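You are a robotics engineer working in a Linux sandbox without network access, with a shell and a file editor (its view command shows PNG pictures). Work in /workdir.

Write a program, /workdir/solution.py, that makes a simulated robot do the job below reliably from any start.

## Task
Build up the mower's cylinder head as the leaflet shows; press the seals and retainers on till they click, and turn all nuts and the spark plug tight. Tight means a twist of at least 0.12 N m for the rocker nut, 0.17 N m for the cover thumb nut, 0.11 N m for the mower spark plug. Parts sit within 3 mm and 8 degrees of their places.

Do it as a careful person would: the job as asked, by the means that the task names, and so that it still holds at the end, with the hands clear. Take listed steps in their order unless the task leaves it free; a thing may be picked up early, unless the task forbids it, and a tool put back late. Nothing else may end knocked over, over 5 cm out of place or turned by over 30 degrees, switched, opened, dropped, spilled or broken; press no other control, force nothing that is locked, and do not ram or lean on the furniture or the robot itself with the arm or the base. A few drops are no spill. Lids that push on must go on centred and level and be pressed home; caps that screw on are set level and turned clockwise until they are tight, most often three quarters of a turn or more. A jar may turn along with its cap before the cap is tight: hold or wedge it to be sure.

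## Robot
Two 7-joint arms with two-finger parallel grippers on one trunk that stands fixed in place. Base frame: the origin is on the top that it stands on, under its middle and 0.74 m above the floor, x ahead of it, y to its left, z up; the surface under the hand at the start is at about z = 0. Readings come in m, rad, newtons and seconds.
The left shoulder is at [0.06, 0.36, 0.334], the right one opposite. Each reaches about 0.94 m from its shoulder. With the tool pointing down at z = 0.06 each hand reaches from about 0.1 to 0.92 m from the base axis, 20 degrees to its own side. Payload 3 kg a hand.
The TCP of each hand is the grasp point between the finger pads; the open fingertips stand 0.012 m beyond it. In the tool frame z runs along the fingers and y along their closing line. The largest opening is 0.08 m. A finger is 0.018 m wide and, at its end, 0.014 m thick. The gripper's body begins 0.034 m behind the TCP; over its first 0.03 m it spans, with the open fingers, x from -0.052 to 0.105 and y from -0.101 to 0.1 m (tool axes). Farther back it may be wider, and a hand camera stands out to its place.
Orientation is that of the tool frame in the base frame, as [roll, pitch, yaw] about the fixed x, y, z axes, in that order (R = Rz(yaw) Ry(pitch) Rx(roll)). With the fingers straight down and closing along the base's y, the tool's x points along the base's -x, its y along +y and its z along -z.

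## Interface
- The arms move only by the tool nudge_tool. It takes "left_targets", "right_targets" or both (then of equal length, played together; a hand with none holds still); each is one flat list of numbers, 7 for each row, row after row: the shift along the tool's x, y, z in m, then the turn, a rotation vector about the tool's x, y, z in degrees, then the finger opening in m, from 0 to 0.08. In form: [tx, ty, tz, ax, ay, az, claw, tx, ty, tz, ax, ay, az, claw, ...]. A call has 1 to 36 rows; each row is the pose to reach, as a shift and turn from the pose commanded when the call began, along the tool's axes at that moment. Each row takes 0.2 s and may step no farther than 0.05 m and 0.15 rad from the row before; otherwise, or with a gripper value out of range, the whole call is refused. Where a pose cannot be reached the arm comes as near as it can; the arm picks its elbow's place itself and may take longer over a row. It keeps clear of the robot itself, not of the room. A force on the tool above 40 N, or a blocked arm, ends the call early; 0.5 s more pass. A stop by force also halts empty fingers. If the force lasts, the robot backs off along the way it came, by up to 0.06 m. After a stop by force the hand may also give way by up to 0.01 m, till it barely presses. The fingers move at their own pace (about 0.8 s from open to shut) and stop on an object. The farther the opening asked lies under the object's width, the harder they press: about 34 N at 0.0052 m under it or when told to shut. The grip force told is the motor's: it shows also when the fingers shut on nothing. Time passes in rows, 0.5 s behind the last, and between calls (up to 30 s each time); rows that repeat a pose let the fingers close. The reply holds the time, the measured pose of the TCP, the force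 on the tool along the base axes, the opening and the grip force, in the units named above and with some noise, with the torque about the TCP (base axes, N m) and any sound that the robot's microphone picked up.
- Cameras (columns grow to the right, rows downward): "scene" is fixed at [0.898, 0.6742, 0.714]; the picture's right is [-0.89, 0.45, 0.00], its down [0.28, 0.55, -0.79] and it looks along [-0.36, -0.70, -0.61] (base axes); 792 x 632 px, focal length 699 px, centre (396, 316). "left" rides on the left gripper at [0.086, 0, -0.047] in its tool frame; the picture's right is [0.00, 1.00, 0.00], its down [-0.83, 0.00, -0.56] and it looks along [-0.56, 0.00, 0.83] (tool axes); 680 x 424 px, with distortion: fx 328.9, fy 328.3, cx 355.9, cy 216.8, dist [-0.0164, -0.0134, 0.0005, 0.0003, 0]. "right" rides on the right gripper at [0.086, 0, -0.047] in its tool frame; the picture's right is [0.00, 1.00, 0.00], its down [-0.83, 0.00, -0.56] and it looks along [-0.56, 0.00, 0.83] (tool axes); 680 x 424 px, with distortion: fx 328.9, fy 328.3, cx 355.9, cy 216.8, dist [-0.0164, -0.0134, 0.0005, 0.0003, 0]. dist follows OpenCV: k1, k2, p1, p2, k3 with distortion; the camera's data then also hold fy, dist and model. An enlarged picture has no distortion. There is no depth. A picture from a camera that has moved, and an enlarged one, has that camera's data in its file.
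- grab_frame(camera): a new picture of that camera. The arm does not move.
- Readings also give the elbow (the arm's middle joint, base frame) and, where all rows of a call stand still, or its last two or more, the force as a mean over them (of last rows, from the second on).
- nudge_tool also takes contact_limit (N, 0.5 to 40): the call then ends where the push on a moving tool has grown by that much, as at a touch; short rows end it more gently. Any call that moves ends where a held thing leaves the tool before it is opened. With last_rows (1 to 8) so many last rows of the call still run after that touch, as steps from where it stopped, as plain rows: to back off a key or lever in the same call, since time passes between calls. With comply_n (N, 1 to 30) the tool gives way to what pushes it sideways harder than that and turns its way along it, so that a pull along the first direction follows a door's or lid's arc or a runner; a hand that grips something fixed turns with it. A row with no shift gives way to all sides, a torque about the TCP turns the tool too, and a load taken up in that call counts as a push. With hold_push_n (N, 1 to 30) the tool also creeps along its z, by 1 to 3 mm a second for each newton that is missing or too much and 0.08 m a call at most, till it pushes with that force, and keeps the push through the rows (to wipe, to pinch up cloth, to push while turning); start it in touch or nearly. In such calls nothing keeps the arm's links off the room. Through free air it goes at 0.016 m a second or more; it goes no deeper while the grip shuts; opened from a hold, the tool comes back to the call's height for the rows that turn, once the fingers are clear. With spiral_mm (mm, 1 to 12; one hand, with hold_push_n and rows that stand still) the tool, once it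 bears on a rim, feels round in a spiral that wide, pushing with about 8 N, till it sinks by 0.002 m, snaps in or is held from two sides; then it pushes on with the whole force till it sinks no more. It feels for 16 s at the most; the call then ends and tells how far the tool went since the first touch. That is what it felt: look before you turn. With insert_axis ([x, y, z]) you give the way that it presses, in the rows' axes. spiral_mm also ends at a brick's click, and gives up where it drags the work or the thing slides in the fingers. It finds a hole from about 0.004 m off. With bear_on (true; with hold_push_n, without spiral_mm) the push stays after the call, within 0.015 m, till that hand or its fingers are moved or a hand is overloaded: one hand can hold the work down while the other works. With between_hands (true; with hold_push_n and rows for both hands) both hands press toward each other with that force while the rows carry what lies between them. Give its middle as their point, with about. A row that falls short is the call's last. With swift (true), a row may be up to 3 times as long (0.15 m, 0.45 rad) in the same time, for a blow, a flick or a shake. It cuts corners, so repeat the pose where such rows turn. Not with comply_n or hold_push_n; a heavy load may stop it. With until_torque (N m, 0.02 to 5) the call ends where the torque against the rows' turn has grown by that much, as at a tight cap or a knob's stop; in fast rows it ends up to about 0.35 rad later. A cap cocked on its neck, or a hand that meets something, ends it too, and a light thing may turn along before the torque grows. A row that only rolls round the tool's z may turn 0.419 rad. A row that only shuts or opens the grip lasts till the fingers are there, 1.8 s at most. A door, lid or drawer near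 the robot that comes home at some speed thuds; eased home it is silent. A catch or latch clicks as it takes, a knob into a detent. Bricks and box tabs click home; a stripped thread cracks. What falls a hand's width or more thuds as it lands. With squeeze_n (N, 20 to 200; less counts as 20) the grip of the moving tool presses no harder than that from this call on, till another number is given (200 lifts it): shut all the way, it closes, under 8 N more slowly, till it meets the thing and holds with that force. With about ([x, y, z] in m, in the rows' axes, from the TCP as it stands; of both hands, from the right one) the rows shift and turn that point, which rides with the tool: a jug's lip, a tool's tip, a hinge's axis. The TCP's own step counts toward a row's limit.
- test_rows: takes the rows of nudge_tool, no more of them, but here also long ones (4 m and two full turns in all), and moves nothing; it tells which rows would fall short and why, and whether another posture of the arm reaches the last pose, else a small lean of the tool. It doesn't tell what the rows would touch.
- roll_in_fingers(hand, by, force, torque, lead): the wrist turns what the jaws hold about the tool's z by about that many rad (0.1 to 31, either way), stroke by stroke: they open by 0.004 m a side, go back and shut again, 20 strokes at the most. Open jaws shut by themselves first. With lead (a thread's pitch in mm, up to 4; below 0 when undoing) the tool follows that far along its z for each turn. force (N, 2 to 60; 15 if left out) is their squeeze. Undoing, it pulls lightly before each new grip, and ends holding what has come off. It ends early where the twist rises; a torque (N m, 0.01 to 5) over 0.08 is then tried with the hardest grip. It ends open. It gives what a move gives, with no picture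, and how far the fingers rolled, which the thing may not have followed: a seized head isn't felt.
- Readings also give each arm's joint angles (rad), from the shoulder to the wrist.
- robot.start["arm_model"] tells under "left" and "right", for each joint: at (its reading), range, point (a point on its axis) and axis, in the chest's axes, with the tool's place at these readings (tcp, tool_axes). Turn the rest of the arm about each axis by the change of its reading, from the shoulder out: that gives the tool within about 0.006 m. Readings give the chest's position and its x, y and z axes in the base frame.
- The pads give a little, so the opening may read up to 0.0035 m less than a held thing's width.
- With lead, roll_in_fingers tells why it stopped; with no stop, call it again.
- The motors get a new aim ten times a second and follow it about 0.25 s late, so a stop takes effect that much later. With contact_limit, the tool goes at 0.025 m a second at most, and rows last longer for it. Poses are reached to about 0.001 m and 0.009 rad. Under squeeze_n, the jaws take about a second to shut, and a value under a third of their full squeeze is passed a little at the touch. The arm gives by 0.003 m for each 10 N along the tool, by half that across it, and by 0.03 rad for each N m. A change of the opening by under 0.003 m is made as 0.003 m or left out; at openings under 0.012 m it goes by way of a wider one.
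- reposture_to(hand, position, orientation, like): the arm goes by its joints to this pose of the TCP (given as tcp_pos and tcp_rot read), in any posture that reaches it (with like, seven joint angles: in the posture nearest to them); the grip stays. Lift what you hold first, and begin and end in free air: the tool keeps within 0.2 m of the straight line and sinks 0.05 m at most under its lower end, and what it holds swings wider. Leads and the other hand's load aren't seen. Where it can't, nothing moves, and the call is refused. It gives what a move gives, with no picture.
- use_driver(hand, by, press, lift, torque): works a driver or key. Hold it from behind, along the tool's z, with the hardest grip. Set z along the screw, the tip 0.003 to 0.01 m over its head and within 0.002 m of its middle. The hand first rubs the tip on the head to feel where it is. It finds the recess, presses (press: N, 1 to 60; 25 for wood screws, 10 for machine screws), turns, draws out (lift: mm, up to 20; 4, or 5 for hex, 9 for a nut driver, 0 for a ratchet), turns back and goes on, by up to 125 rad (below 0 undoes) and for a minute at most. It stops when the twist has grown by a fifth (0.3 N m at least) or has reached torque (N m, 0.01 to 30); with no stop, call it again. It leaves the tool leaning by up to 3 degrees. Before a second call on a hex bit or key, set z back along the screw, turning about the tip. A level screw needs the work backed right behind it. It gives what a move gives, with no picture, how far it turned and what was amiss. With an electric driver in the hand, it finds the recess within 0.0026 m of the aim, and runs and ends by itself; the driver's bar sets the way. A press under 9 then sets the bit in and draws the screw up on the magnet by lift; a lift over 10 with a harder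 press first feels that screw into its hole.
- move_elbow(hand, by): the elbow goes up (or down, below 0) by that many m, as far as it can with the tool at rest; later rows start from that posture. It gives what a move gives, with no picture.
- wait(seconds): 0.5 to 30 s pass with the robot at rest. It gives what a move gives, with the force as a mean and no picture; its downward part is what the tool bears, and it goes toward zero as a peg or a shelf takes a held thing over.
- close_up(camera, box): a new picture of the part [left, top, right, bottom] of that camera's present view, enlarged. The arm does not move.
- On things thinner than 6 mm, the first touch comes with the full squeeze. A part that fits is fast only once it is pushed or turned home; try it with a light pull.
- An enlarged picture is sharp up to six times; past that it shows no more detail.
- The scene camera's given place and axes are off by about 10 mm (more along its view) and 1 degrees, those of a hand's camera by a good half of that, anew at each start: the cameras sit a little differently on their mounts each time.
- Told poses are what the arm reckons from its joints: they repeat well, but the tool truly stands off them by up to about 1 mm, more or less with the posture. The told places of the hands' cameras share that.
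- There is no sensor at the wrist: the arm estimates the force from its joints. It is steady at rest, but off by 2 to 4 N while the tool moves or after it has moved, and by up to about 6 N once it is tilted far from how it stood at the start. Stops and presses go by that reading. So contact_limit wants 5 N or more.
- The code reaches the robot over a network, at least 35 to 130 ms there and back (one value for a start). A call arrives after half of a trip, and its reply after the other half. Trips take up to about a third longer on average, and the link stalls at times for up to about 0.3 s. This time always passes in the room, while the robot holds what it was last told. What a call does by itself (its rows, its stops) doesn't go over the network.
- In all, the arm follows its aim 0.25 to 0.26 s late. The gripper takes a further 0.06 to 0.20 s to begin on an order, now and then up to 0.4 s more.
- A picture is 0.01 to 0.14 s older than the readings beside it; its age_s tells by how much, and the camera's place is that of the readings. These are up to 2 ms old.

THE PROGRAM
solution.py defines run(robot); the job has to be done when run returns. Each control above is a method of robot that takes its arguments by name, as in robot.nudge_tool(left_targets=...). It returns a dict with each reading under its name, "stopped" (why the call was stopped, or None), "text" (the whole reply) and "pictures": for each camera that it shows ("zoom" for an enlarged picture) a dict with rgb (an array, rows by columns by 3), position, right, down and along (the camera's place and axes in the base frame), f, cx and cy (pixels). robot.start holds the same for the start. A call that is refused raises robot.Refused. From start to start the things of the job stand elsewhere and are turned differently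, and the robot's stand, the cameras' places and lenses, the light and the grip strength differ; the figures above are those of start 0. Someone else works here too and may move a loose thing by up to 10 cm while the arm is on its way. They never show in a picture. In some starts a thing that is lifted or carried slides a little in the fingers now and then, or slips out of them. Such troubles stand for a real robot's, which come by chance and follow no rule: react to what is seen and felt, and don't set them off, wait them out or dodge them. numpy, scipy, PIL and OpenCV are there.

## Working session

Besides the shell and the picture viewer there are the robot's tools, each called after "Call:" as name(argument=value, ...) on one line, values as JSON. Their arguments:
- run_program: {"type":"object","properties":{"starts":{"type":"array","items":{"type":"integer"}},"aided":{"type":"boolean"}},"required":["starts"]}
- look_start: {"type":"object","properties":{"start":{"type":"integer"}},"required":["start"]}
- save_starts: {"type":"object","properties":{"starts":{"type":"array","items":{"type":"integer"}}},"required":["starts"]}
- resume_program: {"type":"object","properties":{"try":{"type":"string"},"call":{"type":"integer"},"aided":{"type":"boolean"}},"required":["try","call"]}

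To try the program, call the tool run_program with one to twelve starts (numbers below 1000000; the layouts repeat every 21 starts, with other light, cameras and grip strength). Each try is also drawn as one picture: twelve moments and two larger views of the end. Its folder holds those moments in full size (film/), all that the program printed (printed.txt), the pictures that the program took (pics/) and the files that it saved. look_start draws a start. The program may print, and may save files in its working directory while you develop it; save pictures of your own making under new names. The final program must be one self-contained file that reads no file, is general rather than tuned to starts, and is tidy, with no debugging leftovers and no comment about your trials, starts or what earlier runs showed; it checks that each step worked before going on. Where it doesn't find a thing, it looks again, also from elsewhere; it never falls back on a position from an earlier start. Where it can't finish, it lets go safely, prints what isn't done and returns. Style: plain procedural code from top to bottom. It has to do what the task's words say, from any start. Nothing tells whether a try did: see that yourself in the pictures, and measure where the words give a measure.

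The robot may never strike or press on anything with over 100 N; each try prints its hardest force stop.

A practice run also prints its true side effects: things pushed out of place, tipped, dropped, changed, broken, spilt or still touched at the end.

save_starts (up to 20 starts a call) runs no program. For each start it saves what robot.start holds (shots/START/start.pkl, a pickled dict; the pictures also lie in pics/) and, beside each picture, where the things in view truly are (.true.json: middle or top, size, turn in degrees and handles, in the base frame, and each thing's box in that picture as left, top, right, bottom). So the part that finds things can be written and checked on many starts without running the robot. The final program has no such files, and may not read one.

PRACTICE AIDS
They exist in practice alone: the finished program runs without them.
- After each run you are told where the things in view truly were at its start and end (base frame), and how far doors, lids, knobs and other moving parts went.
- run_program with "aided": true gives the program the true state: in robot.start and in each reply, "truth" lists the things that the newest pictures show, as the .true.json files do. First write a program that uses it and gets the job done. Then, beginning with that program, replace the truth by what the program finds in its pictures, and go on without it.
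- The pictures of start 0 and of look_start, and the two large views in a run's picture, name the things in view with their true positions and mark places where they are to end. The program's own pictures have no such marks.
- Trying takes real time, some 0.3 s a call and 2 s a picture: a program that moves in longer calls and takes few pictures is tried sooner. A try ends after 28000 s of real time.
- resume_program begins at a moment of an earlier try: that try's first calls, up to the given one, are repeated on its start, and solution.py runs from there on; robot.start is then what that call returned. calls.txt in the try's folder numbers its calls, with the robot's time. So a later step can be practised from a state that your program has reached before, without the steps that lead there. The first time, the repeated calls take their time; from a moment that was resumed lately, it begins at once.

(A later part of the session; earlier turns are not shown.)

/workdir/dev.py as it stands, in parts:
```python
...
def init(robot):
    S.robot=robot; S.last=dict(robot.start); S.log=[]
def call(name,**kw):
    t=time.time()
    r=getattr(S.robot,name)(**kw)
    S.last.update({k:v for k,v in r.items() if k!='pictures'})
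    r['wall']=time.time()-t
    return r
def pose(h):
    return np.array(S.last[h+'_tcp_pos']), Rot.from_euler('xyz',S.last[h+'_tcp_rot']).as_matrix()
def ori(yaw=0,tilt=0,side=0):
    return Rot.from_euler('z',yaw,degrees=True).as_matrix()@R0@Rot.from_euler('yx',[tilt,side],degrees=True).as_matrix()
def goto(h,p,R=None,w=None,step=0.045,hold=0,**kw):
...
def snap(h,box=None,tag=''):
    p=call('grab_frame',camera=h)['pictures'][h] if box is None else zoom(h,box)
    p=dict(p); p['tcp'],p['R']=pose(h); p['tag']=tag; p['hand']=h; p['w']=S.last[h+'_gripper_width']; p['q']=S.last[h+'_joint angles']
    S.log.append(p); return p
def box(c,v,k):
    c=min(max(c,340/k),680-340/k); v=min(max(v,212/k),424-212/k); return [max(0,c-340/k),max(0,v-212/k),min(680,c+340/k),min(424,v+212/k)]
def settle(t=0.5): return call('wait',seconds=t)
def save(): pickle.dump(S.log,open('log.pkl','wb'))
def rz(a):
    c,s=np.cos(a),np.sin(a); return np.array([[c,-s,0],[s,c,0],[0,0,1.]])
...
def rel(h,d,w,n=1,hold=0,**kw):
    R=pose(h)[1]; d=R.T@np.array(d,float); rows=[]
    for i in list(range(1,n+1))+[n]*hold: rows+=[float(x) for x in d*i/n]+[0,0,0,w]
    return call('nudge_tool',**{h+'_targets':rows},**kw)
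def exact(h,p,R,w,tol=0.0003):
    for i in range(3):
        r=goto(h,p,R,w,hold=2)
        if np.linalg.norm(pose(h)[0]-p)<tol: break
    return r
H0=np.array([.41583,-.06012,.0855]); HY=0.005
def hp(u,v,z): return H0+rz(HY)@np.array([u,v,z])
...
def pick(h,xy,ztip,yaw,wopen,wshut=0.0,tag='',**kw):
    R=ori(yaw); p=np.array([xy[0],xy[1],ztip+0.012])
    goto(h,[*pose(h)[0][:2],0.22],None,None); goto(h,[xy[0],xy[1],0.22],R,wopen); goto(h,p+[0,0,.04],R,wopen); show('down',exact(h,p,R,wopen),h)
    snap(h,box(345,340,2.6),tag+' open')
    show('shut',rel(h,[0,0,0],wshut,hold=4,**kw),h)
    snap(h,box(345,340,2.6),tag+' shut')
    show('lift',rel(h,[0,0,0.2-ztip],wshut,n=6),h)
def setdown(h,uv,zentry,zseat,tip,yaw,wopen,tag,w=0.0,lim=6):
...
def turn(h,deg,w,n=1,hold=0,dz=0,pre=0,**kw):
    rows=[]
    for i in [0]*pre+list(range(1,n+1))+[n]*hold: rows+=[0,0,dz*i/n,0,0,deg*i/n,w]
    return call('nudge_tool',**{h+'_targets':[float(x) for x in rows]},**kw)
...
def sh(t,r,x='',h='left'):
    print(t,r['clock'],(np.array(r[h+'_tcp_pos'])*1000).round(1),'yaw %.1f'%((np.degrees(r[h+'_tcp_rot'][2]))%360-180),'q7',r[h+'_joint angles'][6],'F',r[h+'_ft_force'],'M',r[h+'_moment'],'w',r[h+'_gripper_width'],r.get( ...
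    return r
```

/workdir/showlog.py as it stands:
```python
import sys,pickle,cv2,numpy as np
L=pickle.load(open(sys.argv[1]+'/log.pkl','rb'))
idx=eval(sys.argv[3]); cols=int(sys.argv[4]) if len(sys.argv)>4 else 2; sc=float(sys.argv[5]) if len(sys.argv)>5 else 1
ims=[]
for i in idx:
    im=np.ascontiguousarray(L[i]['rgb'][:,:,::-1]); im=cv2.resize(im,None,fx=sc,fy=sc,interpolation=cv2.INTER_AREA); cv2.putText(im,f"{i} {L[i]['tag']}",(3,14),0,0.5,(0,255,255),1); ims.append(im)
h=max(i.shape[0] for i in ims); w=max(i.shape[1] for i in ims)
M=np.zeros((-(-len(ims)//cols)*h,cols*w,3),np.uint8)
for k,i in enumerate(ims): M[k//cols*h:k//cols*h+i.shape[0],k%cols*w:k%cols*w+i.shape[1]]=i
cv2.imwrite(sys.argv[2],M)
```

View /workdir/pics/a.png

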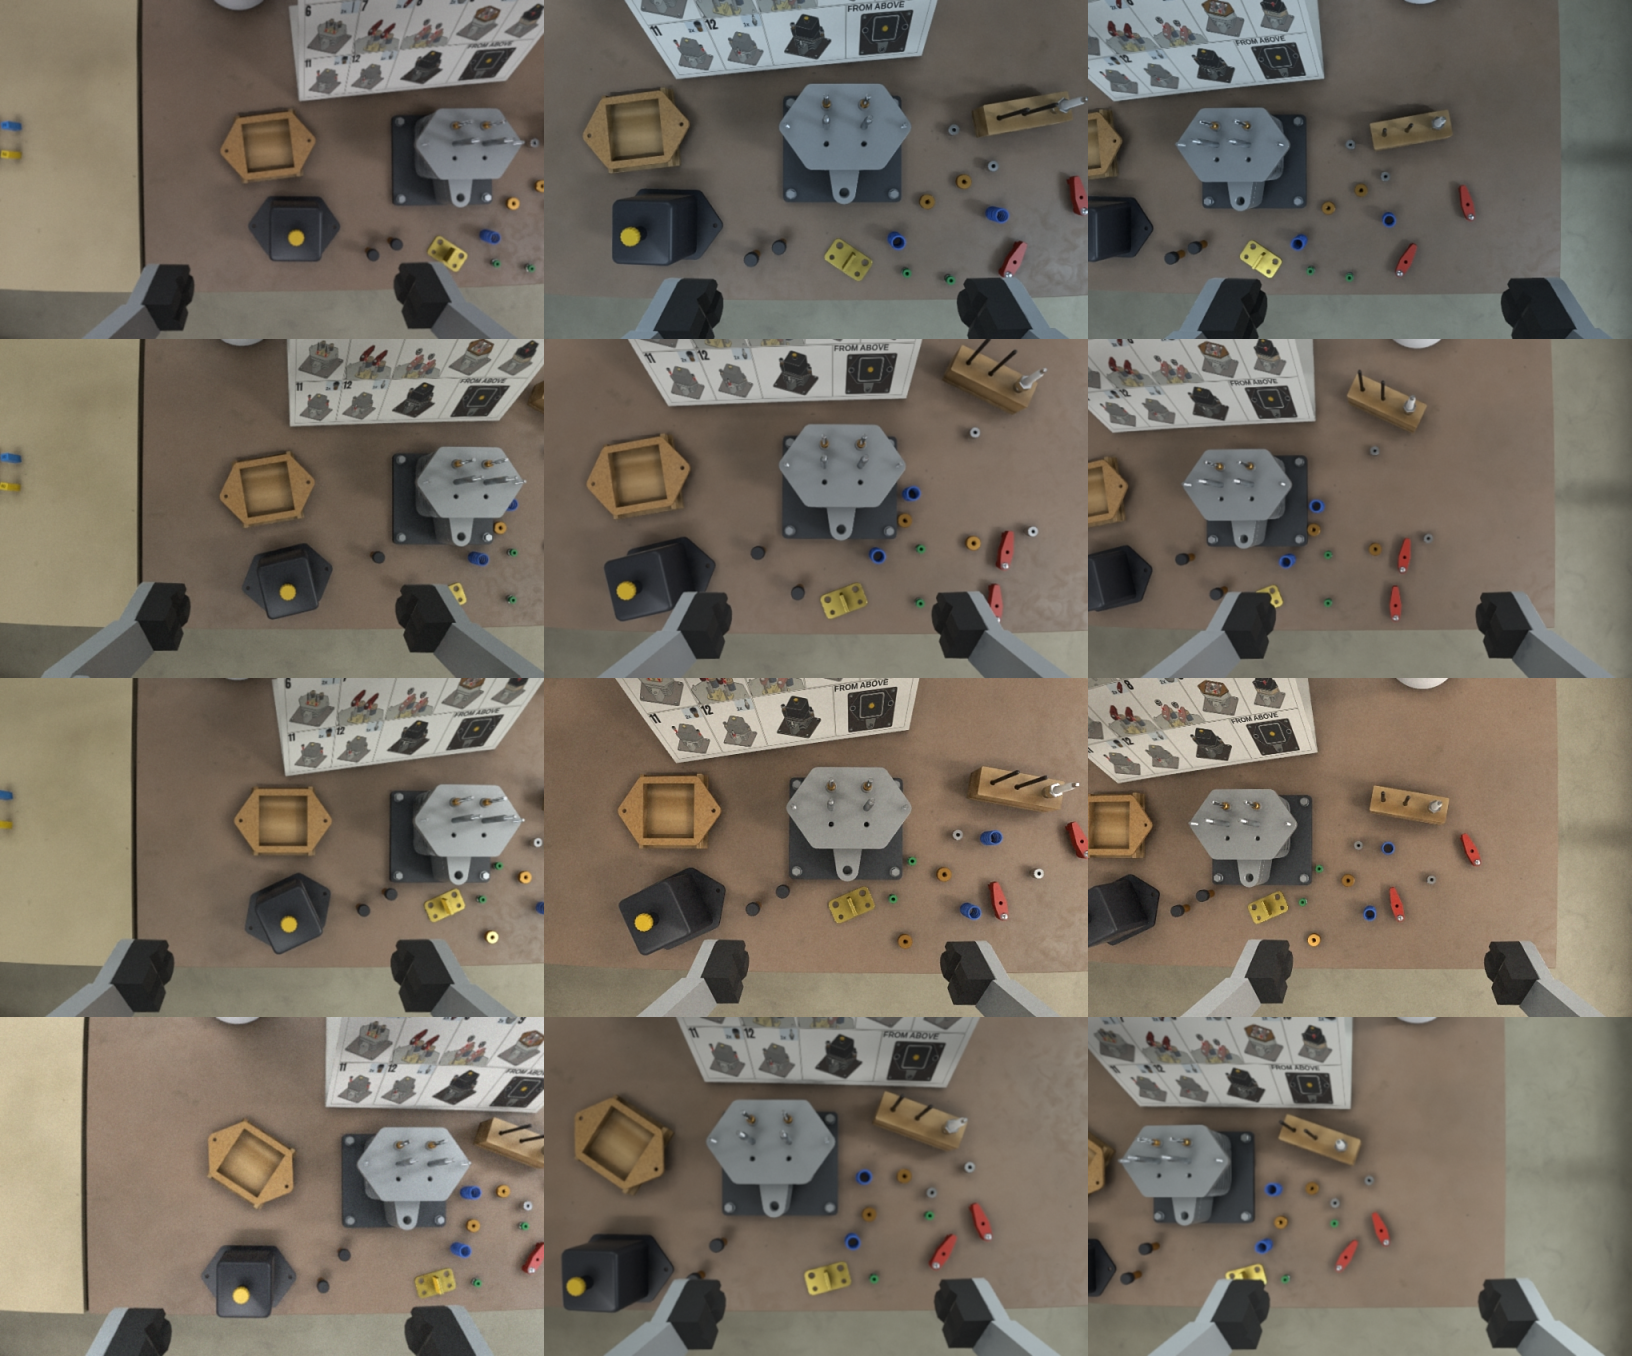

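```bash
cd /workdir; cat > solution.py <<'E'
import sys; sys.path.insert(0,'/workdir')
from dev import *
import dev
def T(name,h='right'):
    return [(t['centre'],t['yaw'],t['tilt'],t['foot_top_z']) for t in call('grab_frame',camera=h)['truth'] if name in t['name']]
def run(robot):
    init(robot); h='right'
    dev.H0[:]=[.41583,-.061,.085]
    try:
        goto('left',[.45,.38,.35],ori(0))
        g=np.array([.3114,-.3371,0])+rz(.202)@[.054,0,.0165+.012]; R=ori(90+11.57)
        goto(h,g+[0,0,.2],R,.024); goto(h,g+[0,0,.04],R,.024); sh('down',exact(h,g,R,.024),h=h); snap(h,None,'g open')
        sh('shut',rel(h,[0,0,0],0,hold=2),h=h); snap(h,None,'g shut'); sh('lift',rel(h,[0,0,.2],0,n=6),T('gasket'),h=h)
        R=ori(90.3)
        for du,dv in [(0,0),(.0013,0),(0,.0013),(-.002,0)]:
            goto(h,hp(.054,0,.11),R,0); goto(h,hp(.054+du,dv,.04),R,0)
            sh('hover',exact(h,hp(.054+du,dv,.0235+.012),R,0),T('gasket'),h=h); snap(h,None,'g hover')
            sh('drop',rel(h,[0,0,0],.024,hold=1),T('gasket'),h=h); snap(h,None,'g drop')
            if du==-.002 and T('gasket')[0][3][0]<.09: break
            z=T('gasket')[0][0][2]-.085-.0015
            goto(h,hp(.054,0,.0235+.012),R,.024)
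            sh('redown',goto(h,hp(.054,0,z+.012),R,.024,step=.005,contact_limit=8),h=h)
            sh('shut',rel(h,[0,0,0],0,hold=2),T('gasket'),h=h); rel(h,[0,0,.03],0,n=2)
        else:
            exact(h,hp(.054,0,.0235+.012),R,0); sh('drop',rel(h,[0,0,0],.024,hold=1),T('gasket'),h=h)
        rel(h,[0,0,.12],.024,n=3)
        c=np.array([.5988,-.4074,.081+.012]); R=ori(90+14.2)
        goto(h,c+[0,0,.15],R,.04); goto(h,c+[0,0,.04],R,.04); sh('down',exact(h,c,R,.04),h=h); snap(h,None,'c open')
        sh('shut',rel(h,[0,0,0],0,hold=2),T('rocker cover'),h=h); snap(h,None,'c shut'); sh('lift',rel(h,[0,0,.18],0,n=6),T('rocker cover'),h=h)
        R=ori(90.3); goto(h,hp(0,0,.093+.09),R,0); snap(h,None,'c high')
        sh('hover',exact(h,hp(0,0,.093+.021),R,0),T('rocker cover'),h=h); snap(h,None,'c hover'); snap(h,box(345,100,2.2),'c hover')
        sh('desc',rel(h,[0,0,-.022],0,n=5,contact_limit=6),T('rocker cover'),h=h)
        if pose(h)[0][2]>.085+.093+.008: sh('spiral',rel(h,[0,0,0],0,n=3,hold_push_n=8,spiral_mm=3),T('rocker cover'),h=h)
        sh('open',rel(h,[0,0,0],.04,hold=1),T('rocker cover'),h=h); rel(h,[0,0,.08],.04,n=3); snap(h,None,'c done')
        pick(h,(.6598,-.237),.022,45,.04,tag='thumb')
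        setdown(h,(0,-.08),.017,.013,.022,90,0,'thumb'); print(T('thumb'))
    finally: save()
E
```

```text
(no output)
```

Call:
run_program(starts=[0], aided=true)

```text
start 0: the program ran to its end; ended at 102 s after 113 calls; force stops 0; side effects: head nut0 is still touched; picture: runs/016_start0/film.png
truly, at the start (base frame, m): valve spring middle [0.571, 0.022, 0.015], turned 83.0 degrees; pushrod middle [0.403, 0.285, 0.055], turned 108.0 degrees; rocker arm middle [0.619, 0.23, 0.01], turned 62.0 degrees; valve spring middle [0.453, 0.072, 0.015], turned 70.0 degrees; pushrod middle [0.39, 0.324, 0.055], turned 108.0 degrees; rocker arm middle [0.621, 0.295, 0.01], turned 77.0 degrees; guide plate middle [0.642, -0.02, 0.01], turned 99.0 degrees; cork gasket middle [0.311, -0.337, 0.018], turned 101.0 degrees; rocker cover middle [0.598, -0.407, 0.049], turned 104.0 degrees; stem seal middle [0.66, 0.133, 0.006], turned 95.0 degrees; spring retainer middle [0.377, 0.154, 0.005], turned 66.0 degrees; rocker nut middle [0.365, 0.206, 0.008], turned 77.0 degrees; cover thumb nut middle [0.66, -0.236, 0.016], turned 109.0 degrees; stem seal middle [0.671, 0.066, 0.006], turned 78.0 degrees; spring retainer middle [0.515, 0.083, 0.005], turned 119.0 degrees; rocker nut middle [0.482, 0.183, 0.008], turned 67.0 degrees
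truly, at the end (base frame, m): valve spring middle [0.571, 0.022, 0.015], turned 83.0 degrees; pushrod middle [0.403, 0.285, 0.055], turned 108.0 degrees; rocker arm middle [0.619, 0.23, 0.01], turned 62.0 degrees; valve spring middle [0.453, 0.072, 0.015], turned 70.0 degrees; pushrod middle [0.39, 0.324, 0.055], turned 108.0 degrees; rocker arm middle [0.621, 0.295, 0.01], turned 77.0 degrees; guide plate middle [0.642, -0.02, 0.01], turned 99.0 degrees; cork gasket middle [0.415, -0.06, 0.087], turned 90.0 degrees; rocker cover middle [0.416, -0.06, 0.138], turned 90.0 degrees; stem seal middle [0.66, 0.133, 0.006], turned 95.0 degrees; spring retainer middle [0.377, 0.154, 0.005], turned 66.0 degrees; rocker nut middle [0.365, 0.206, 0.008], turned 77.0 degrees; cover thumb nut middle [0.415, -0.14, 0.115], turned 154.0 degrees; stem seal middle [0.671, 0.066, 0.006], turned 78.0 degrees; spring retainer middle [0.515, 0.083, 0.005], turned 119.0 degrees; rocker nut middle [0.482, 0.183, 0.008], turned 67.0 degrees
09, 0.08] w 0.0241    wall 1.9
shut 48.4 [469.5 -60.1  98.2] yaw 89.9 q7 -0.913 F [-0.8, 0.5, 4.8] M [-0.23, -0.07, 0.02] w 0.0109   [([0.415, -0.06, 0.087], 90.0, 0, [0.085, 0.089])] wall 2.5
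hover 55.0 [467.6 -60.9 120.3] yaw 90.5 q7 -0.918 F [-0.1, 0.3, 0.4] M [-0.18, 0.1, 0.08] w 0.0109   [([0.413, -0.061, 0.109], 90.0, 0, [0.107, 0.111])] wall 2.6
drop 56.4 [467.6 -60.9 120.3] yaw 90.5 q7 -0.918 F [-0.1, 0.3, 0.5] M [-0.19, 0.11, 0.09] w 0.0238   [([0.415, -0.06, 0.087], 90.0, 0, [0.085, 0.089])] wall 1.7
down 65.0 [ 599.2 -407.4   92.4] yaw 104.1 q7 -2.028 F [0.6, -0.2, 1.8] M [-0.01, 0.01, 0.04] w 0.0399    wall 0.9
shut 66.7 [ 598.1 -406.8   92.5] yaw 104.1 q7 -2.028 F [-0.6, -0.5, 0.9] M [0.06, -0.11, 0.01] w 0.0252   [([0.598, -0.407, 0.049], 104.0, 0, [0.0, 0.097])] wall 2.2
lift 68.7 [ 598.5 -408.3  273.2] yaw 104.0 q7 -1.915 F [-0.8, 0.2, -2.7] M [-0.12, -0.22, 0.08] w 0.0252   [([0.598, -0.408, 0.229], 104.0, 0, [0.18, 0.278])] wall 3.5
hover 76.5 [416.  -60.5 198.7] yaw 90.3 q7 -0.873 F [-0.1, -0.5, -1.3] M [0.01, 0.01, -0.07] w 0.0252   [([0.416, -0.061, 0.155], 90.0, 0, [0.106, 0.204])] wall 2.0
desc 78.5 [415.7 -60.3 181.4] yaw 90.3 q7 -0.864 F [-0.1, 2.0, -1.5] M [-0.31, -0.13, 0.16] w 0.0252  stopped in row 5 (right hand): the force on the tool changed by as muc [([0.416, -0.06, 0.138], 90.0, 0, [0.089, 0.186])] wall 3.1
open 79.8 [415.8 -60.2 181.4] yaw 90.3 q7 -0.864 F [0.0, 1.4, 1.6] M [-0.25, -0.11, 0.15] w 0.0403   [([0.416, -0.06, 0.138], 90.0, 0, [0.089, 0.186])] wall 2.1
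down 90.3 [ 659.7 -236.6   34.9] [3.14, -0.007, -2.355] F [1.3, -0.5, 1.2] M [-0.08, 0.1, 0.08] w 0.0403 0.2 
shut 92.3 [ 659.7 -236.6   34.8] [3.14, -0.007, -2.355] F [1.1, -0.5, 1.1] M [-0.08, 0.09, 0.08] w 0.0213 33.5 
lift 94.2 [ 659.1 -237.   212.8] [3.14, -0.007, -2.355] F [-0.9, 0.2, 0.9] M [-0.09, -0.1, -0.07] w 0.0213 33.7 
hover 100.5 [ 416.2 -140.8  140.3] [-3.14, 0.002, -1.571] F [-0.4, 0.5, 1.0] M [-0.12, -0.02, 0.13] w 0.0213 34.0 
desc 101.9 [ 415.3 -141.   133.6] [-3.14, 0.002, -1.569] F [-1.6, 0.5, 2.3] M [-0.07, 0.17, 0.18] w 0.0213 34.1 {'stopped': "stopped in row 3 (right hand): the force on the tool changed by as much as was asked; the commanded pose now lies on the row's line, as far along as the tool got", 'stopped in row 3 (right hand)': "the force on the tool changed by as much as was asked; the commanded pose now lies on the row's line, as far along as the tool got"}
   bottom at 14.6
[([0.415, -0.14, 0.115], 154.0, 0, [0.099, 0.131])]
```

```bash
cd /workdir; cat runs/016_start0/printed.txt | sed -E 's/wall.*//; s/M \[[^]]*\]//' | cut -c1-220 | head -60; python3 showlog.py runs/016_start0 pics/a.png "[0,2,3,9,10,11,12,13,14,15,18,19]" 3 0.75; tail -1 runs/016_start0/calls.txt
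```

```text
down 10.6 [ 364.  -326.6   28.7] yaw 101.6 q7 -1.902 F [0.1, 0.7, 0.6]  w 0.0238    
shut 12.0 [ 364.  -326.6   28.6] yaw 101.6 q7 -1.902 F [0.1, 0.7, 0.6]  w 0.0109    
lift 13.9 [ 363.6 -326.2  229.3] yaw 101.6 q7 -1.529 F [-0.3, -0.4, 0.2]  w 0.0109   [([0.31, -0.336, 0.219], 101.0, 0, [0.216, 0.221])] 
hover 20.6 [469.1 -60.8 121.2] yaw 90.3 q7 -0.92 F [0.3, 0.1, 2.5]  w 0.0109   [([0.415, -0.061, 0.111], 90.0, 1, [0.108, 0.113])] 
drop 22.0 [469.1 -60.8 121.1] yaw 90.3 q7 -0.92 F [0.3, 0.1, 2.6]  w 0.0238   [([0.416, -0.06, 0.087], 90.0, 0, [0.085, 0.089])] 
redown 24.6 [470.1 -60.6  98. ] yaw 90.3 q7 -0.913 F [-0.4, -0.2, 3.9]  w 0.0238    
shut 26.0 [470.3 -60.4  98.1] yaw 90.2 q7 -0.913 F [-1.9, 1.5, 4.8]  w 0.0109   [([0.416, -0.061, 0.087], 90.0, 0, [0.085, 0.089])] 
hover 32.5 [471.7 -60.3 120.5] yaw 90.3 q7 -0.915 F [-0.2, -0.8, 1.5]  w 0.0109   [([0.417, -0.061, 0.11], 90.0, 0, [0.107, 0.112])] 
drop 33.9 [471.7 -60.4 120.4] yaw 90.3 q7 -0.915 F [-0.2, -0.8, 1.7]  w 0.0238   [([0.419, -0.06, 0.096], 93.0, 7, [0.081, 0.111])] 
redown 36.1 [469.9 -60.8 106.4] yaw 90.1 q7 -0.901 F [-1.1, -0.8, 1.1]  w 0.0238    
shut 37.5 [469.7 -61.  106.3] yaw 90.2 q7 -0.909 F [0.6, -2.2, 1.1]  w 0.0109   [([0.416, -0.059, 0.096], 91.0, 6, [0.081, 0.11])] 
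hover 42.9 [469.8 -59.3 120.3] yaw 90.4 q7 -0.92 F [1.7, -0.2, 3.0]  w 0.0109   [([0.416, -0.057, 0.11], 91.0, 7, [0.096, 0.125])] 
drop 44.2 [469.8 -59.3 120.3] yaw 90.4 q7 -0.92 F [1.3, 0.6, 2.6]  w 0.0238   [([0.416, -0.06, 0.087], 90.0, 0, [0.085, 0.089])] 
redown 46.9 [469.3 -60.1  98.2] yaw 90.5 q7 -0.922 F [-0.7, 2.2, 4.1]  w 0.0241    
shut 48.4 [469.5 -60.1  98.2] yaw 89.9 q7 -0.913 F [-0.8, 0.5, 4.8]  w 0.0109   [([0.415, -0.06, 0.087], 90.0, 0, [0.085, 0.089])] 
hover 55.0 [467.6 -60.9 120.3] yaw 90.5 q7 -0.918 F [-0.1, 0.3, 0.4]  w 0.0109   [([0.413, -0.061, 0.109], 90.0, 0, [0.107, 0.111])] 
drop 56.4 [467.6 -60.9 120.3] yaw 90.5 q7 -0.918 F [-0.1, 0.3, 0.5]  w 0.0238   [([0.415, -0.06, 0.087], 90.0, 0, [0.085, 0.089])] 
down 65.0 [ 599.2 -407.4   92.4] yaw 104.1 q7 -2.028 F [0.6, -0.2, 1.8]  w 0.0399    
shut 66.7 [ 598.1 -406.8   92.5] yaw 104.1 q7 -2.028 F [-0.6, -0.5, 0.9]  w 0.0252   [([0.598, -0.407, 0.049], 104.0, 0, [0.0, 0.097])] 
lift 68.7 [ 598.5 -408.3  273.2] yaw 104.0 q7 -1.915 F [-0.8, 0.2, -2.7]  w 0.0252   [([0.598, -0.408, 0.229], 104.0, 0, [0.18, 0.278])] 
hover 76.5 [416.  -60.5 198.7] yaw 90.3 q7 -0.873 F [-0.1, -0.5, -1.3]  w 0.0252   [([0.416, -0.061, 0.155], 90.0, 0, [0.106, 0.204])] 
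desc 78.5 [415.7 -60.3 181.4] yaw 90.3 q7 -0.864 F [-0.1, 2.0, -1.5]  w 0.0252  stopped in row 5 (right hand): the force on the tool changed by as muc [([0.416, -0.06, 0.138], 90.0, 0, [0.089, 0.186])] 
open 79.8 [415.8 -60.2 181.4] yaw 90.3 q7 -0.864 F [0.0, 1.4, 1.6]  w 0.0403   [([0.416, -0.06, 0.138], 90.0, 0, [0.089, 0.186])] 
down 90.3 [ 659.7 -236.6   34.9] [3.14, -0.007, -2.355] F [1.3, -0.5, 1.2]  w 0.0403 0.2 
shut 92.3 [ 659.7 -236.6   34.8] [3.14, -0.007, -2.355] F [1.1, -0.5, 1.1]  w 0.0213 33.5 
lift 94.2 [ 659.1 -237.   212.8] [3.14, -0.007, -2.355] F [-0.9, 0.2, 0.9]  w 0.0213 33.7 
hover 100.5 [ 416.2 -140.8  140.3] [-3.14, 0.002, -1.571] F [-0.4, 0.5, 1.0]  w 0.0213 34.0 
desc 101.9 [ 415.3 -141.   133.6] [-3.14, 0.002, -1.569] F [-1.6, 0.5, 2.3]  w 0.0213 34.1 {'stopped': "stopped in row 3 (right hand): the force on the tool changed by as much as was asked; the commanded pose now lies on
   bottom at 14.6
[([0.415, -0.14, 0.115], 154.0, 0, [0.099, 0.131])]
113 102.0 s grab_frame
```

View /workdir/pics/a.png

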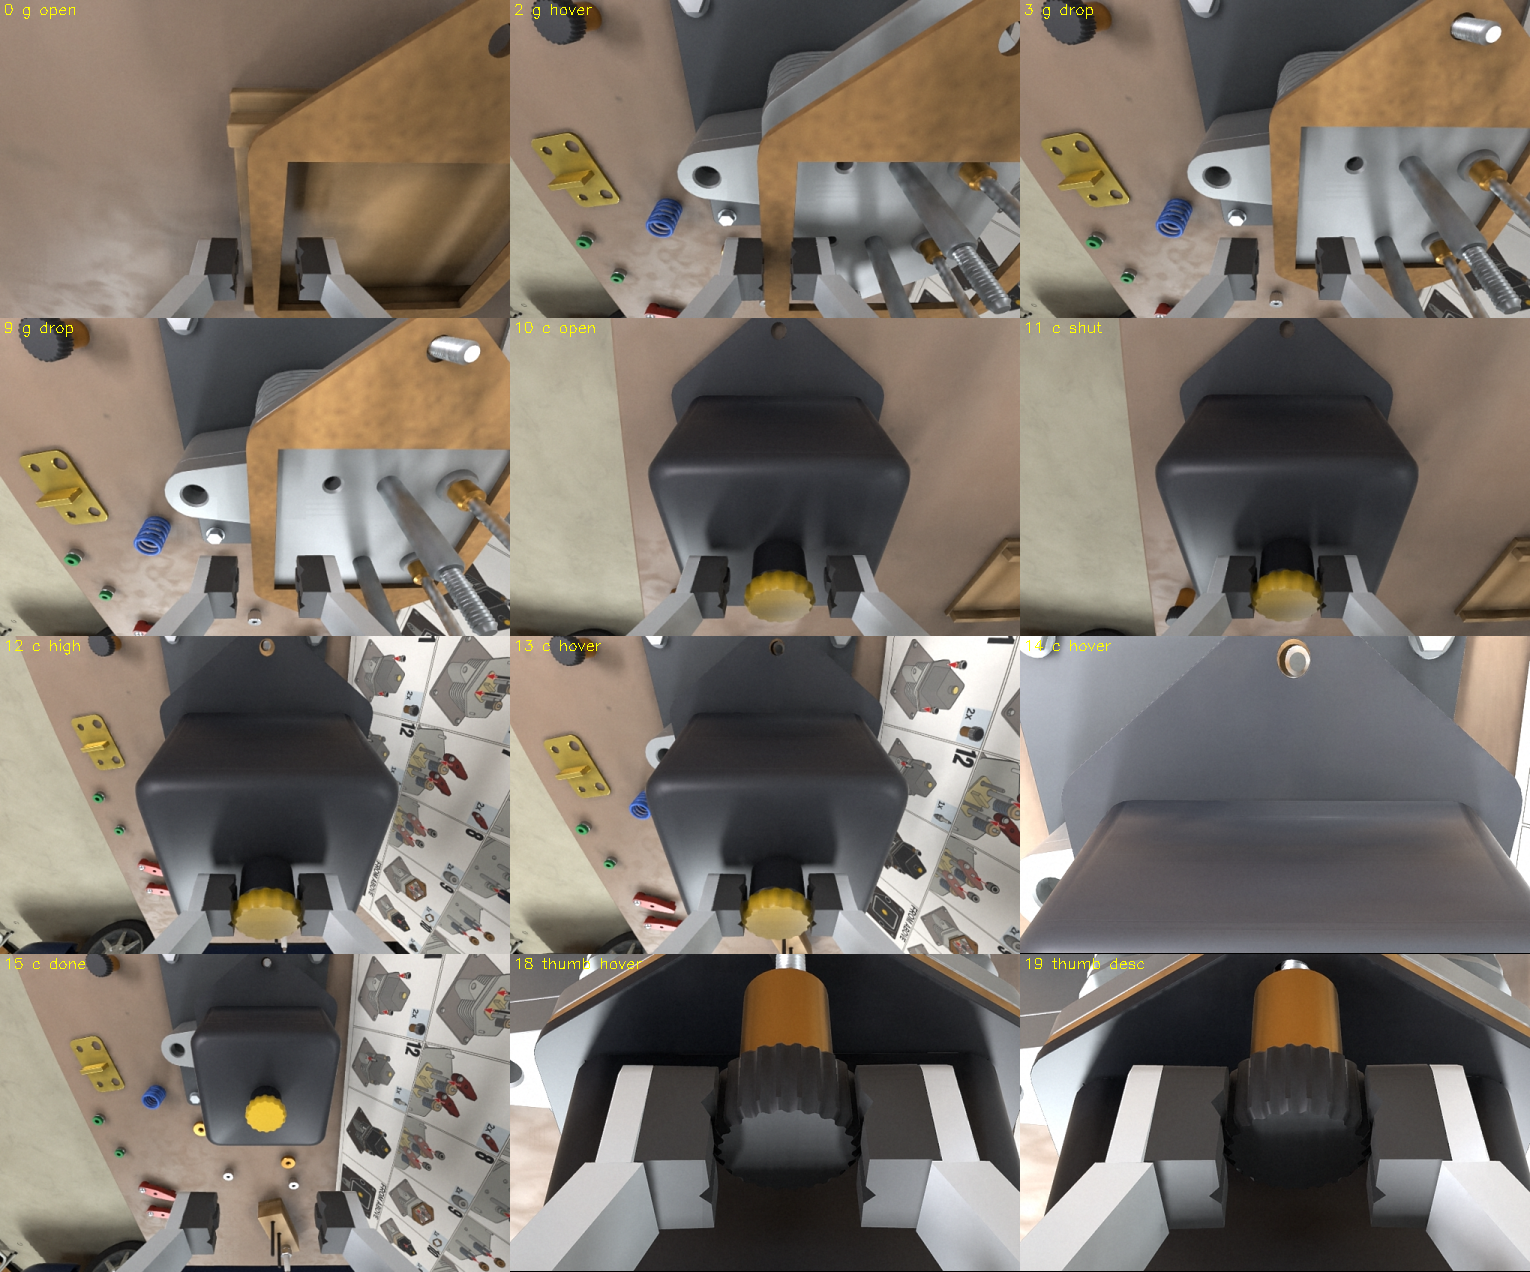

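```bash
cd /workdir; cat >> dev.py <<'E'
def T(name,h='right'):
    return [(t['centre'],t['yaw'],t['tilt'],t['foot_top_z']) for t in call('grab_frame',camera=h)['truth'] if name in t['name'] and t['centre'][2]>.045]
def path(h,poses,**kw):
    p0,R0_=pose(h); rows=[]
    for p,R,w in poses: rows+=[*(R0_.T@(p-p0)),*np.degrees(Rot.from_matrix(R0_.T@R).as_rotvec()),w]
    return call('nudge_tool',**{h+'_targets':[float(x) for x in rows]},**kw)
E
cat > solution.py <<'E'
import sys; sys.path.insert(0,'/workdir')
from dev import *
import dev
def run(robot):
    init(robot); h='right'
    dev.H0[:]=[.41583,-.061,.085]
    try:
        settle()
        sh('first',turn(h,35,0,n=2),T('thumb'),h)
        turn(h,0,.03); p=hp(0,-.08,.034+.012); sh('low',goto(h,p,ori(90),.03,step=.003,contact_limit=8),h=h)
        for s in (1,-1):
            sh('probe',turn(h,s*80,.03,n=20,until_torque=.4),h=h); goto(h,p,ori(90),.03)
        for k in range(40):
            q=hp(0,-.08,.012+max(.034,.0146+.022-k*.0002))
            P=[(q,ori(90+35),.029)] if k else []
            if k==0: goto(h,q,ori(125),.029)
            r=call('nudge_tool',right_targets=[float(x) for x in [0,0,0,0,0,0,0]+[x for i in (1,2,3) for x in (0,0,0,0,0,70*i/3,0)]+[0,0,0,0,0,70,.029]+[x for i in (2,1,0) for x in (0,0,.0002*(k<13),0,0,70*i/3,.029)]])
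            if k%4==0 or k>27: sh(f'stroke{k}',r,T('thumb'),h)
        turn(h,0,0)
        M=[turn(h,3,0) for i in range(24)]; print([m['right_moment'][2] for m in M],[m['right_gripper_width'] for m in M],T('thumb'))
        turn(h,0,.029); turn(h,-72,.029,n=3)
        M=[turn(h,6,.029) for i in range(12)]; print([m['right_moment'][2] for m in M])
        rel(h,[0,-.02,.1],.029,n=3); goto(h,[.45,-.38,.35],ori(0),.08)
        h='left'; dev.H0[:]=[.41583,-.06012,.0855]
        c=np.array([.3733,.375,.074]); R=ori(0,35)
        goto(h,c+[0,0,.12],R,.03); snap(h,box(345,200,2),'plug above'); goto(h,c+[0,0,.04],R,.03); sh('down',exact(h,c,R,.03)); snap(h,box(345,300,1.8),'p open')
        sh('shut',rel(h,[0,0,0],0,hold=2),T('spark',h)); sh('lift',rel(h,[0,0,.16],0,n=6),T('spark',h)); snap(h,box(345,300,1.8),'p held')
        goto(h,hp(.094,0,.16),R,0); goto(h,hp(.094,0,.05),R,0); sh('hover',exact(h,hp(.094,0,-.020+.048),R,0),T('spark',h)); snap(h,box(345,300,1.8),'p hover')
        sh('desc',rel(h,[0,0,-.02],0,n=5,contact_limit=6),T('spark',h)); snap(h,box(345,300,1.8),'p desc')
    finally: save()
E
```

```text
(no output)
```

Call:
resume_program(try="016_start0", call=113, aided=true)

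```text
start 0: the program ran to its end; ended at 285 s after 133 calls; force stops 1, the hardest at 40 N; side effects: head plug is still touched; picture: runs/017_start0/film.png
truly, at the start (base frame, m): valve spring middle [0.571, 0.022, 0.015], turned 83.0 degrees; pushrod middle [0.403, 0.285, 0.055], turned 108.0 degrees; rocker arm middle [0.619, 0.23, 0.01], turned 62.0 degrees; valve spring middle [0.453, 0.072, 0.015], turned 70.0 degrees; pushrod middle [0.39, 0.324, 0.055], turned 108.0 degrees; rocker arm middle [0.621, 0.295, 0.01], turned 77.0 degrees; guide plate middle [0.642, -0.02, 0.01], turned 99.0 degrees; cork gasket middle [0.311, -0.337, 0.018], turned 101.0 degrees; rocker cover middle [0.598, -0.407, 0.049], turned 104.0 degrees; stem seal middle [0.66, 0.133, 0.006], turned 95.0 degrees; spring retainer middle [0.377, 0.154, 0.005], turned 66.0 degrees; rocker nut middle [0.365, 0.206, 0.008], turned 77.0 degrees; cover thumb nut middle [0.66, -0.236, 0.016], turned 109.0 degrees; stem seal middle [0.671, 0.066, 0.006], turned 78.0 degrees; spring retainer middle [0.515, 0.083, 0.005], turned 119.0 degrees; rocker nut middle [0.482, 0.183, 0.008], turned 67.0 degrees
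truly, at the end (base frame, m): valve spring middle [0.571, 0.022, 0.015], turned 83.0 degrees; pushrod middle [0.399, 0.287, 0.055], turned 109.0 degrees; rocker arm middle [0.619, 0.23, 0.01], turned 62.0 degrees; valve spring middle [0.453, 0.072, 0.015], turned 70.0 degrees; pushrod middle [0.386, 0.327, 0.055], turned 109.0 degrees; rocker arm middle [0.621, 0.295, 0.01], turned 77.0 degrees; guide plate middle [0.642, -0.02, 0.01], turned 99.0 degrees; cork gasket middle [0.415, -0.059, 0.087], turned 90.0 degrees; rocker cover middle [0.415, -0.059, 0.137], turned 90.0 degrees; stem seal middle [0.66, 0.133, 0.006], turned 95.0 degrees; spring retainer middle [0.377, 0.154, 0.005], turned 66.0 degrees; rocker nut middle [0.365, 0.206, 0.008], turned 77.0 degrees; cover thumb nut middle [0.415, -0.14, 0.109], turned 92.0 degrees; stem seal middle [0.671, 0.066, 0.006], turned 78.0 degrees; spring retainer middle [0.515, 0.083, 0.005], turned 119.0 degrees; rocker nut middle [0.482, 0.183, 0.008], turned 67.0 degrees
09], 130.0, 0, [0.093, 0.125])] wall 4.6
stroke32 211.8 [ 415.6 -141.7  131. ] yaw 125.7 q7 -1.635 F [0.9, 0.4, 2.4] M [-0.06, -0.09, 0.11] w 0.029   [([0.415, -0.14, 0.109], 127.0, 0, [0.093, 0.125])] wall 5.8
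stroke33 214.7 [ 416.  -141.6  131. ] yaw 125.7 q7 -1.646 F [0.8, 0.9, 2.2] M [-0.19, 0.05, -0.02] w 0.0287   [([0.415, -0.14, 0.109], 113.0, 0, [0.093, 0.125])] wall 6.2
stroke34 217.4 [ 415.9 -141.6  130.5] yaw 125.5 q7 -1.634 F [0.7, 0.6, 2.4] M [-0.28, 0.0, 0.07] w 0.0287   [([0.415, -0.14, 0.109], 106.0, 0, [0.093, 0.125])] wall 6.3
stroke35 220.1 [ 415.8 -141.6  130.5] yaw 125.5 q7 -1.632 F [-0.6, -0.7, 2.0] M [0.02, 0.03, -0.19] w 0.0287   [([0.415, -0.14, 0.109], 100.0, 0, [0.093, 0.125])] wall 6.2
stroke36 222.7 [ 415.6 -141.3  130.7] yaw 125.7 q7 -1.635 F [0.9, -0.1, 1.4] M [-0.04, 0.12, 0.02] w 0.0287   [([0.415, -0.14, 0.109], 97.0, 0, [0.093, 0.125])] wall 6.2
stroke37 225.4 [ 415.8 -141.1  130.8] yaw 125.4 q7 -1.63 F [0.7, 0.8, 1.3] M [-0.12, 0.21, 0.08] w 0.0287   [([0.415, -0.14, 0.109], 95.0, 0, [0.093, 0.125])] wall 6.4
stroke38 228.1 [ 416.  -141.3  130.8] yaw 125.6 q7 -1.642 F [-0.2, 0.7, 1.7] M [-0.19, 0.04, 0.04] w 0.029   [([0.415, -0.14, 0.109], 94.0, 0, [0.093, 0.125])] wall 6.1
stroke39 230.9 [ 415.9 -141.5  130.6] yaw 125.5 q7 -1.632 F [-0.2, 1.4, 1.3] M [-0.24, 0.04, 0.0] w 0.0287   [([0.415, -0.14, 0.109], 92.0, 0, [0.093, 0.125])] wall 6.1
[0.02, 0.09, 0.02, 0.08, 0.04, -0.08, -0.01, 0.21, 0.12, 0.09, 0.03, 0.0, -0.06, -0.01, 0.06, 0.1, 0.02, 0.14, 0.1, 0.0, -0.02, 0.12, 0.09, 0.16] [0.0213, 0.0213, 0.0213, 0.0213, 0.0213, 0.0213, 0.0213, 0.0213, 0.0213, 0.0213, 0.0213, 0.0213, 0.0213, 0.0213, 0.0213, 0.0213, 0.0213, 0.0213, 0.0213, 0.0213, 0.0213, 0.0213, 0.0213, 0.0213] [([0.415, -0.14, 0.109], 92.0, 0, [0.093, 0.125])]
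[0.06, 0.13, 0.1, 0.01, -0.1, -0.14, -0.05, -0.1, -0.14, -0.06, -0.09, -0.01]
down 271.9 [373.1 375.5  75.6] yaw -0.2 q7 -0.065 F [0.6, -0.5, 9.6] M [-0.39, -0.35, 0.18] w 0.0297    wall 2.9
shut 273.6 [373.1 375.4  75.4] yaw -0.0 q7 -0.059 F [0.7, 0.3, 8.9] M [-0.53, -0.24, 0.26] w 0.0119   [] wall 4.9
lift 275.4 [372.6 373.1 233.3] yaw 0.7 q7 0.014 F [1.0, -0.9, -0.8] M [0.32, 0.05, 0.11] w 0.0119   [] wall 4.7
hover 283.1 [509.9 -59.8 113.2] yaw -0.0 q7 0.553 F [0.9, -0.7, 0.9] M [0.11, -0.12, 0.07] w 0.0119   [] wall 3.3
desc 284.7 [509.8 -60.2 104.4] yaw 0.1 q7 0.553 F [0.5, -0.7, 1.9] M [0.24, 0.05, 0.3] w 0.0119  stopped in row 4 (left hand): the force on the tool changed by as much [] wall 3.8
```

```bash
cd /workdir; cat runs/017_start0/printed.txt | sed -E 's/M \[[^]]*\]//' | cut -c1-420 | head -60; python3 showlog.py runs/017_start0 pics/a.png "range(5)" 3 0.75; tail -1 runs/017_start0/calls.txt
```

```text
first 104.1 [ 414.4 -140.9  133.5] yaw 55.2 q7 -0.403 F [-4.4, 2.2, 2.3]  w 0.0213   [([0.415, -0.14, 0.115], 119.0, 0, [0.099, 0.131])] wall 1.2
low 107.7 [ 417.8 -141.6  131.2] yaw 90.0 q7 -1.019 F [0.0, 0.6, 1.6]  w 0.0294    wall 1.2
probe 111.2 [ 416.4 -143.2  131.1] yaw 37.5 q7 -0.119 F [-0.1, -0.4, 1.2]  w 0.0297  stopped in row 14 (right hand): the torque grew by the amount asked; t  wall 4.8
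probe 118.5 [ 421.3 -145.2  131.4] yaw 161.1 q7 -2.304 F [1.3, -1.1, 1.6]  w 0.0294  stopped in row 19 (right hand): the torque grew by the amount asked; t  wall 7.4
stroke0 125.4 [ 416.4 -140.7  133.4] yaw 125.7 q7 -1.637 F [-0.6, 0.6, 1.2]  w 0.0283   [([0.415, -0.14, 0.115], 57.0, 0, [0.099, 0.131])] wall 2.5
stroke4 136.6 [ 415.8 -141.3  132.6] yaw 125.5 q7 -1.637 F [0.0, -0.5, 0.9]  w 0.0287   [([0.415, -0.14, 0.114], 145.0, 0, [0.098, 0.13])] wall 3.0
stroke8 146.9 [ 415.8 -141.7  131.7] yaw 125.9 q7 -1.648 F [0.2, 0.3, 1.4]  w 0.0283   [([0.415, -0.14, 0.113], -128.0, 0, [0.097, 0.129])] wall 2.4
stroke12 157.4 [ 415.9 -141.7  130.8] yaw 125.8 q7 -1.648 F [1.2, 0.7, 0.8]  w 0.0287   [([0.415, -0.14, 0.112], -35.0, 0, [0.096, 0.128])] wall 2.4
stroke16 168.2 [ 415.7 -141.5  130.5] yaw 125.6 q7 -1.639 F [0.8, 0.3, 2.1]  w 0.0287   [([0.415, -0.14, 0.112], 53.0, 0, [0.096, 0.128])] wall 2.5
stroke20 179.0 [ 415.6 -141.4  131. ] yaw 125.6 q7 -1.641 F [0.1, -0.6, 1.3]  w 0.0283   [([0.415, -0.14, 0.111], 149.0, 0, [0.095, 0.127])] wall 3.5
stroke24 189.9 [ 415.5 -141.8  131. ] yaw 125.3 q7 -1.627 F [0.6, -0.1, 0.5]  w 0.0283   [([0.415, -0.14, 0.11], -130.0, 0, [0.094, 0.126])] wall 4.1
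stroke28 200.9 [ 415.8 -142.   130.9] yaw 125.9 q7 -1.641 F [1.5, -0.6, 0.8]  w 0.0283   [([0.415, -0.14, 0.109], -41.0, 0, [0.093, 0.125])] wall 4.5
stroke29 203.6 [ 415.7 -140.9  131.8] yaw 125.5 q7 -1.644 F [0.7, 1.3, 1.1]  w 0.0294   [([0.415, -0.14, 0.109], -110.0, 0, [0.093, 0.125])] wall 4.1
stroke30 206.3 [ 415.7 -141.3  131.5] yaw 125.8 q7 -1.642 F [0.7, 1.2, 1.0]  w 0.0294   [([0.415, -0.14, 0.109], -179.0, 0, [0.093, 0.125])] wall 4.1
stroke31 209.0 [ 415.8 -141.3  130.5] yaw 125.4 q7 -1.63 F [0.6, 0.8, 1.4]  w 0.0287   [([0.415, -0.14, 0.109], 130.0, 0, [0.093, 0.125])] wall 4.6
stroke32 211.8 [ 415.6 -141.7  131. ] yaw 125.7 q7 -1.635 F [0.9, 0.4, 2.4]  w 0.029   [([0.415, -0.14, 0.109], 127.0, 0, [0.093, 0.125])] wall 5.8
stroke33 214.7 [ 416.  -141.6  131. ] yaw 125.7 q7 -1.646 F [0.8, 0.9, 2.2]  w 0.0287   [([0.415, -0.14, 0.109], 113.0, 0, [0.093, 0.125])] wall 6.2
stroke34 217.4 [ 415.9 -141.6  130.5] yaw 125.5 q7 -1.634 F [0.7, 0.6, 2.4]  w 0.0287   [([0.415, -0.14, 0.109], 106.0, 0, [0.093, 0.125])] wall 6.3
stroke35 220.1 [ 415.8 -141.6  130.5] yaw 125.5 q7 -1.632 F [-0.6, -0.7, 2.0]  w 0.0287   [([0.415, -0.14, 0.109], 100.0, 0, [0.093, 0.125])] wall 6.2
stroke36 222.7 [ 415.6 -141.3  130.7] yaw 125.7 q7 -1.635 F [0.9, -0.1, 1.4]  w 0.0287   [([0.415, -0.14, 0.109], 97.0, 0, [0.093, 0.125])] wall 6.2
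stroke37 225.4 [ 415.8 -141.1  130.8] yaw 125.4 q7 -1.63 F [0.7, 0.8, 1.3]  w 0.0287   [([0.415, -0.14, 0.109], 95.0, 0, [0.093, 0.125])] wall 6.4
stroke38 228.1 [ 416.  -141.3  130.8] yaw 125.6 q7 -1.642 F [-0.2, 0.7, 1.7]  w 0.029   [([0.415, -0.14, 0.109], 94.0, 0, [0.093, 0.125])] wall 6.1
stroke39 230.9 [ 415.9 -141.5  130.6] yaw 125.5 q7 -1.632 F [-0.2, 1.4, 1.3]  w 0.0287   [([0.415, -0.14, 0.109], 92.0, 0, [0.093, 0.125])] wall 6.1
[0.02, 0.09, 0.02, 0.08, 0.04, -0.08, -0.01, 0.21, 0.12, 0.09, 0.03, 0.0, -0.06, -0.01, 0.06, 0.1, 0.02, 0.14, 0.1, 0.0, -0.02, 0.12, 0.09, 0.16] [0.0213, 0.0213, 0.0213, 0.0213, 0.0213, 0.0213, 0.0213, 0.0213, 0.0213, 0.0213, 0.0213, 0.0213, 0.0213, 0.0213, 0.0213, 0.0213, 0.0213, 0.0213, 0.0213, 0.0213, 0.0213, 0.0213, 0.0213, 0.0213] [([0.415, -0.14, 0.109], 92.0, 0, [0.093, 0.125])]
[0.06, 0.13, 0.1, 0.01, -0.1, -0.14, -0.05, -0.1, -0.14, -0.06, -0.09, -0.01]
down 271.9 [373.1 375.5  75.6] yaw -0.2 q7 -0.065 F [0.6, -0.5, 9.6]  w 0.0297    wall 2.9
shut 273.6 [373.1 375.4  75.4] yaw -0.0 q7 -0.059 F [0.7, 0.3, 8.9]  w 0.0119   [] wall 4.9
lift 275.4 [372.6 373.1 233.3] yaw 0.7 q7 0.014 F [1.0, -0.9, -0.8]  w 0.0119   [] wall 4.7
hover 283.1 [509.9 -59.8 113.2] yaw -0.0 q7 0.553 F [0.9, -0.7, 0.9]  w 0.0119   [] wall 3.3
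desc 284.7 [509.8 -60.2 104.4] yaw 0.1 q7 0.553 F [0.5, -0.7, 1.9]  w 0.0119  stopped in row 4 (left hand): the force on the tool changed by as much [] wall 3.8
246 284.9 s close_up
```

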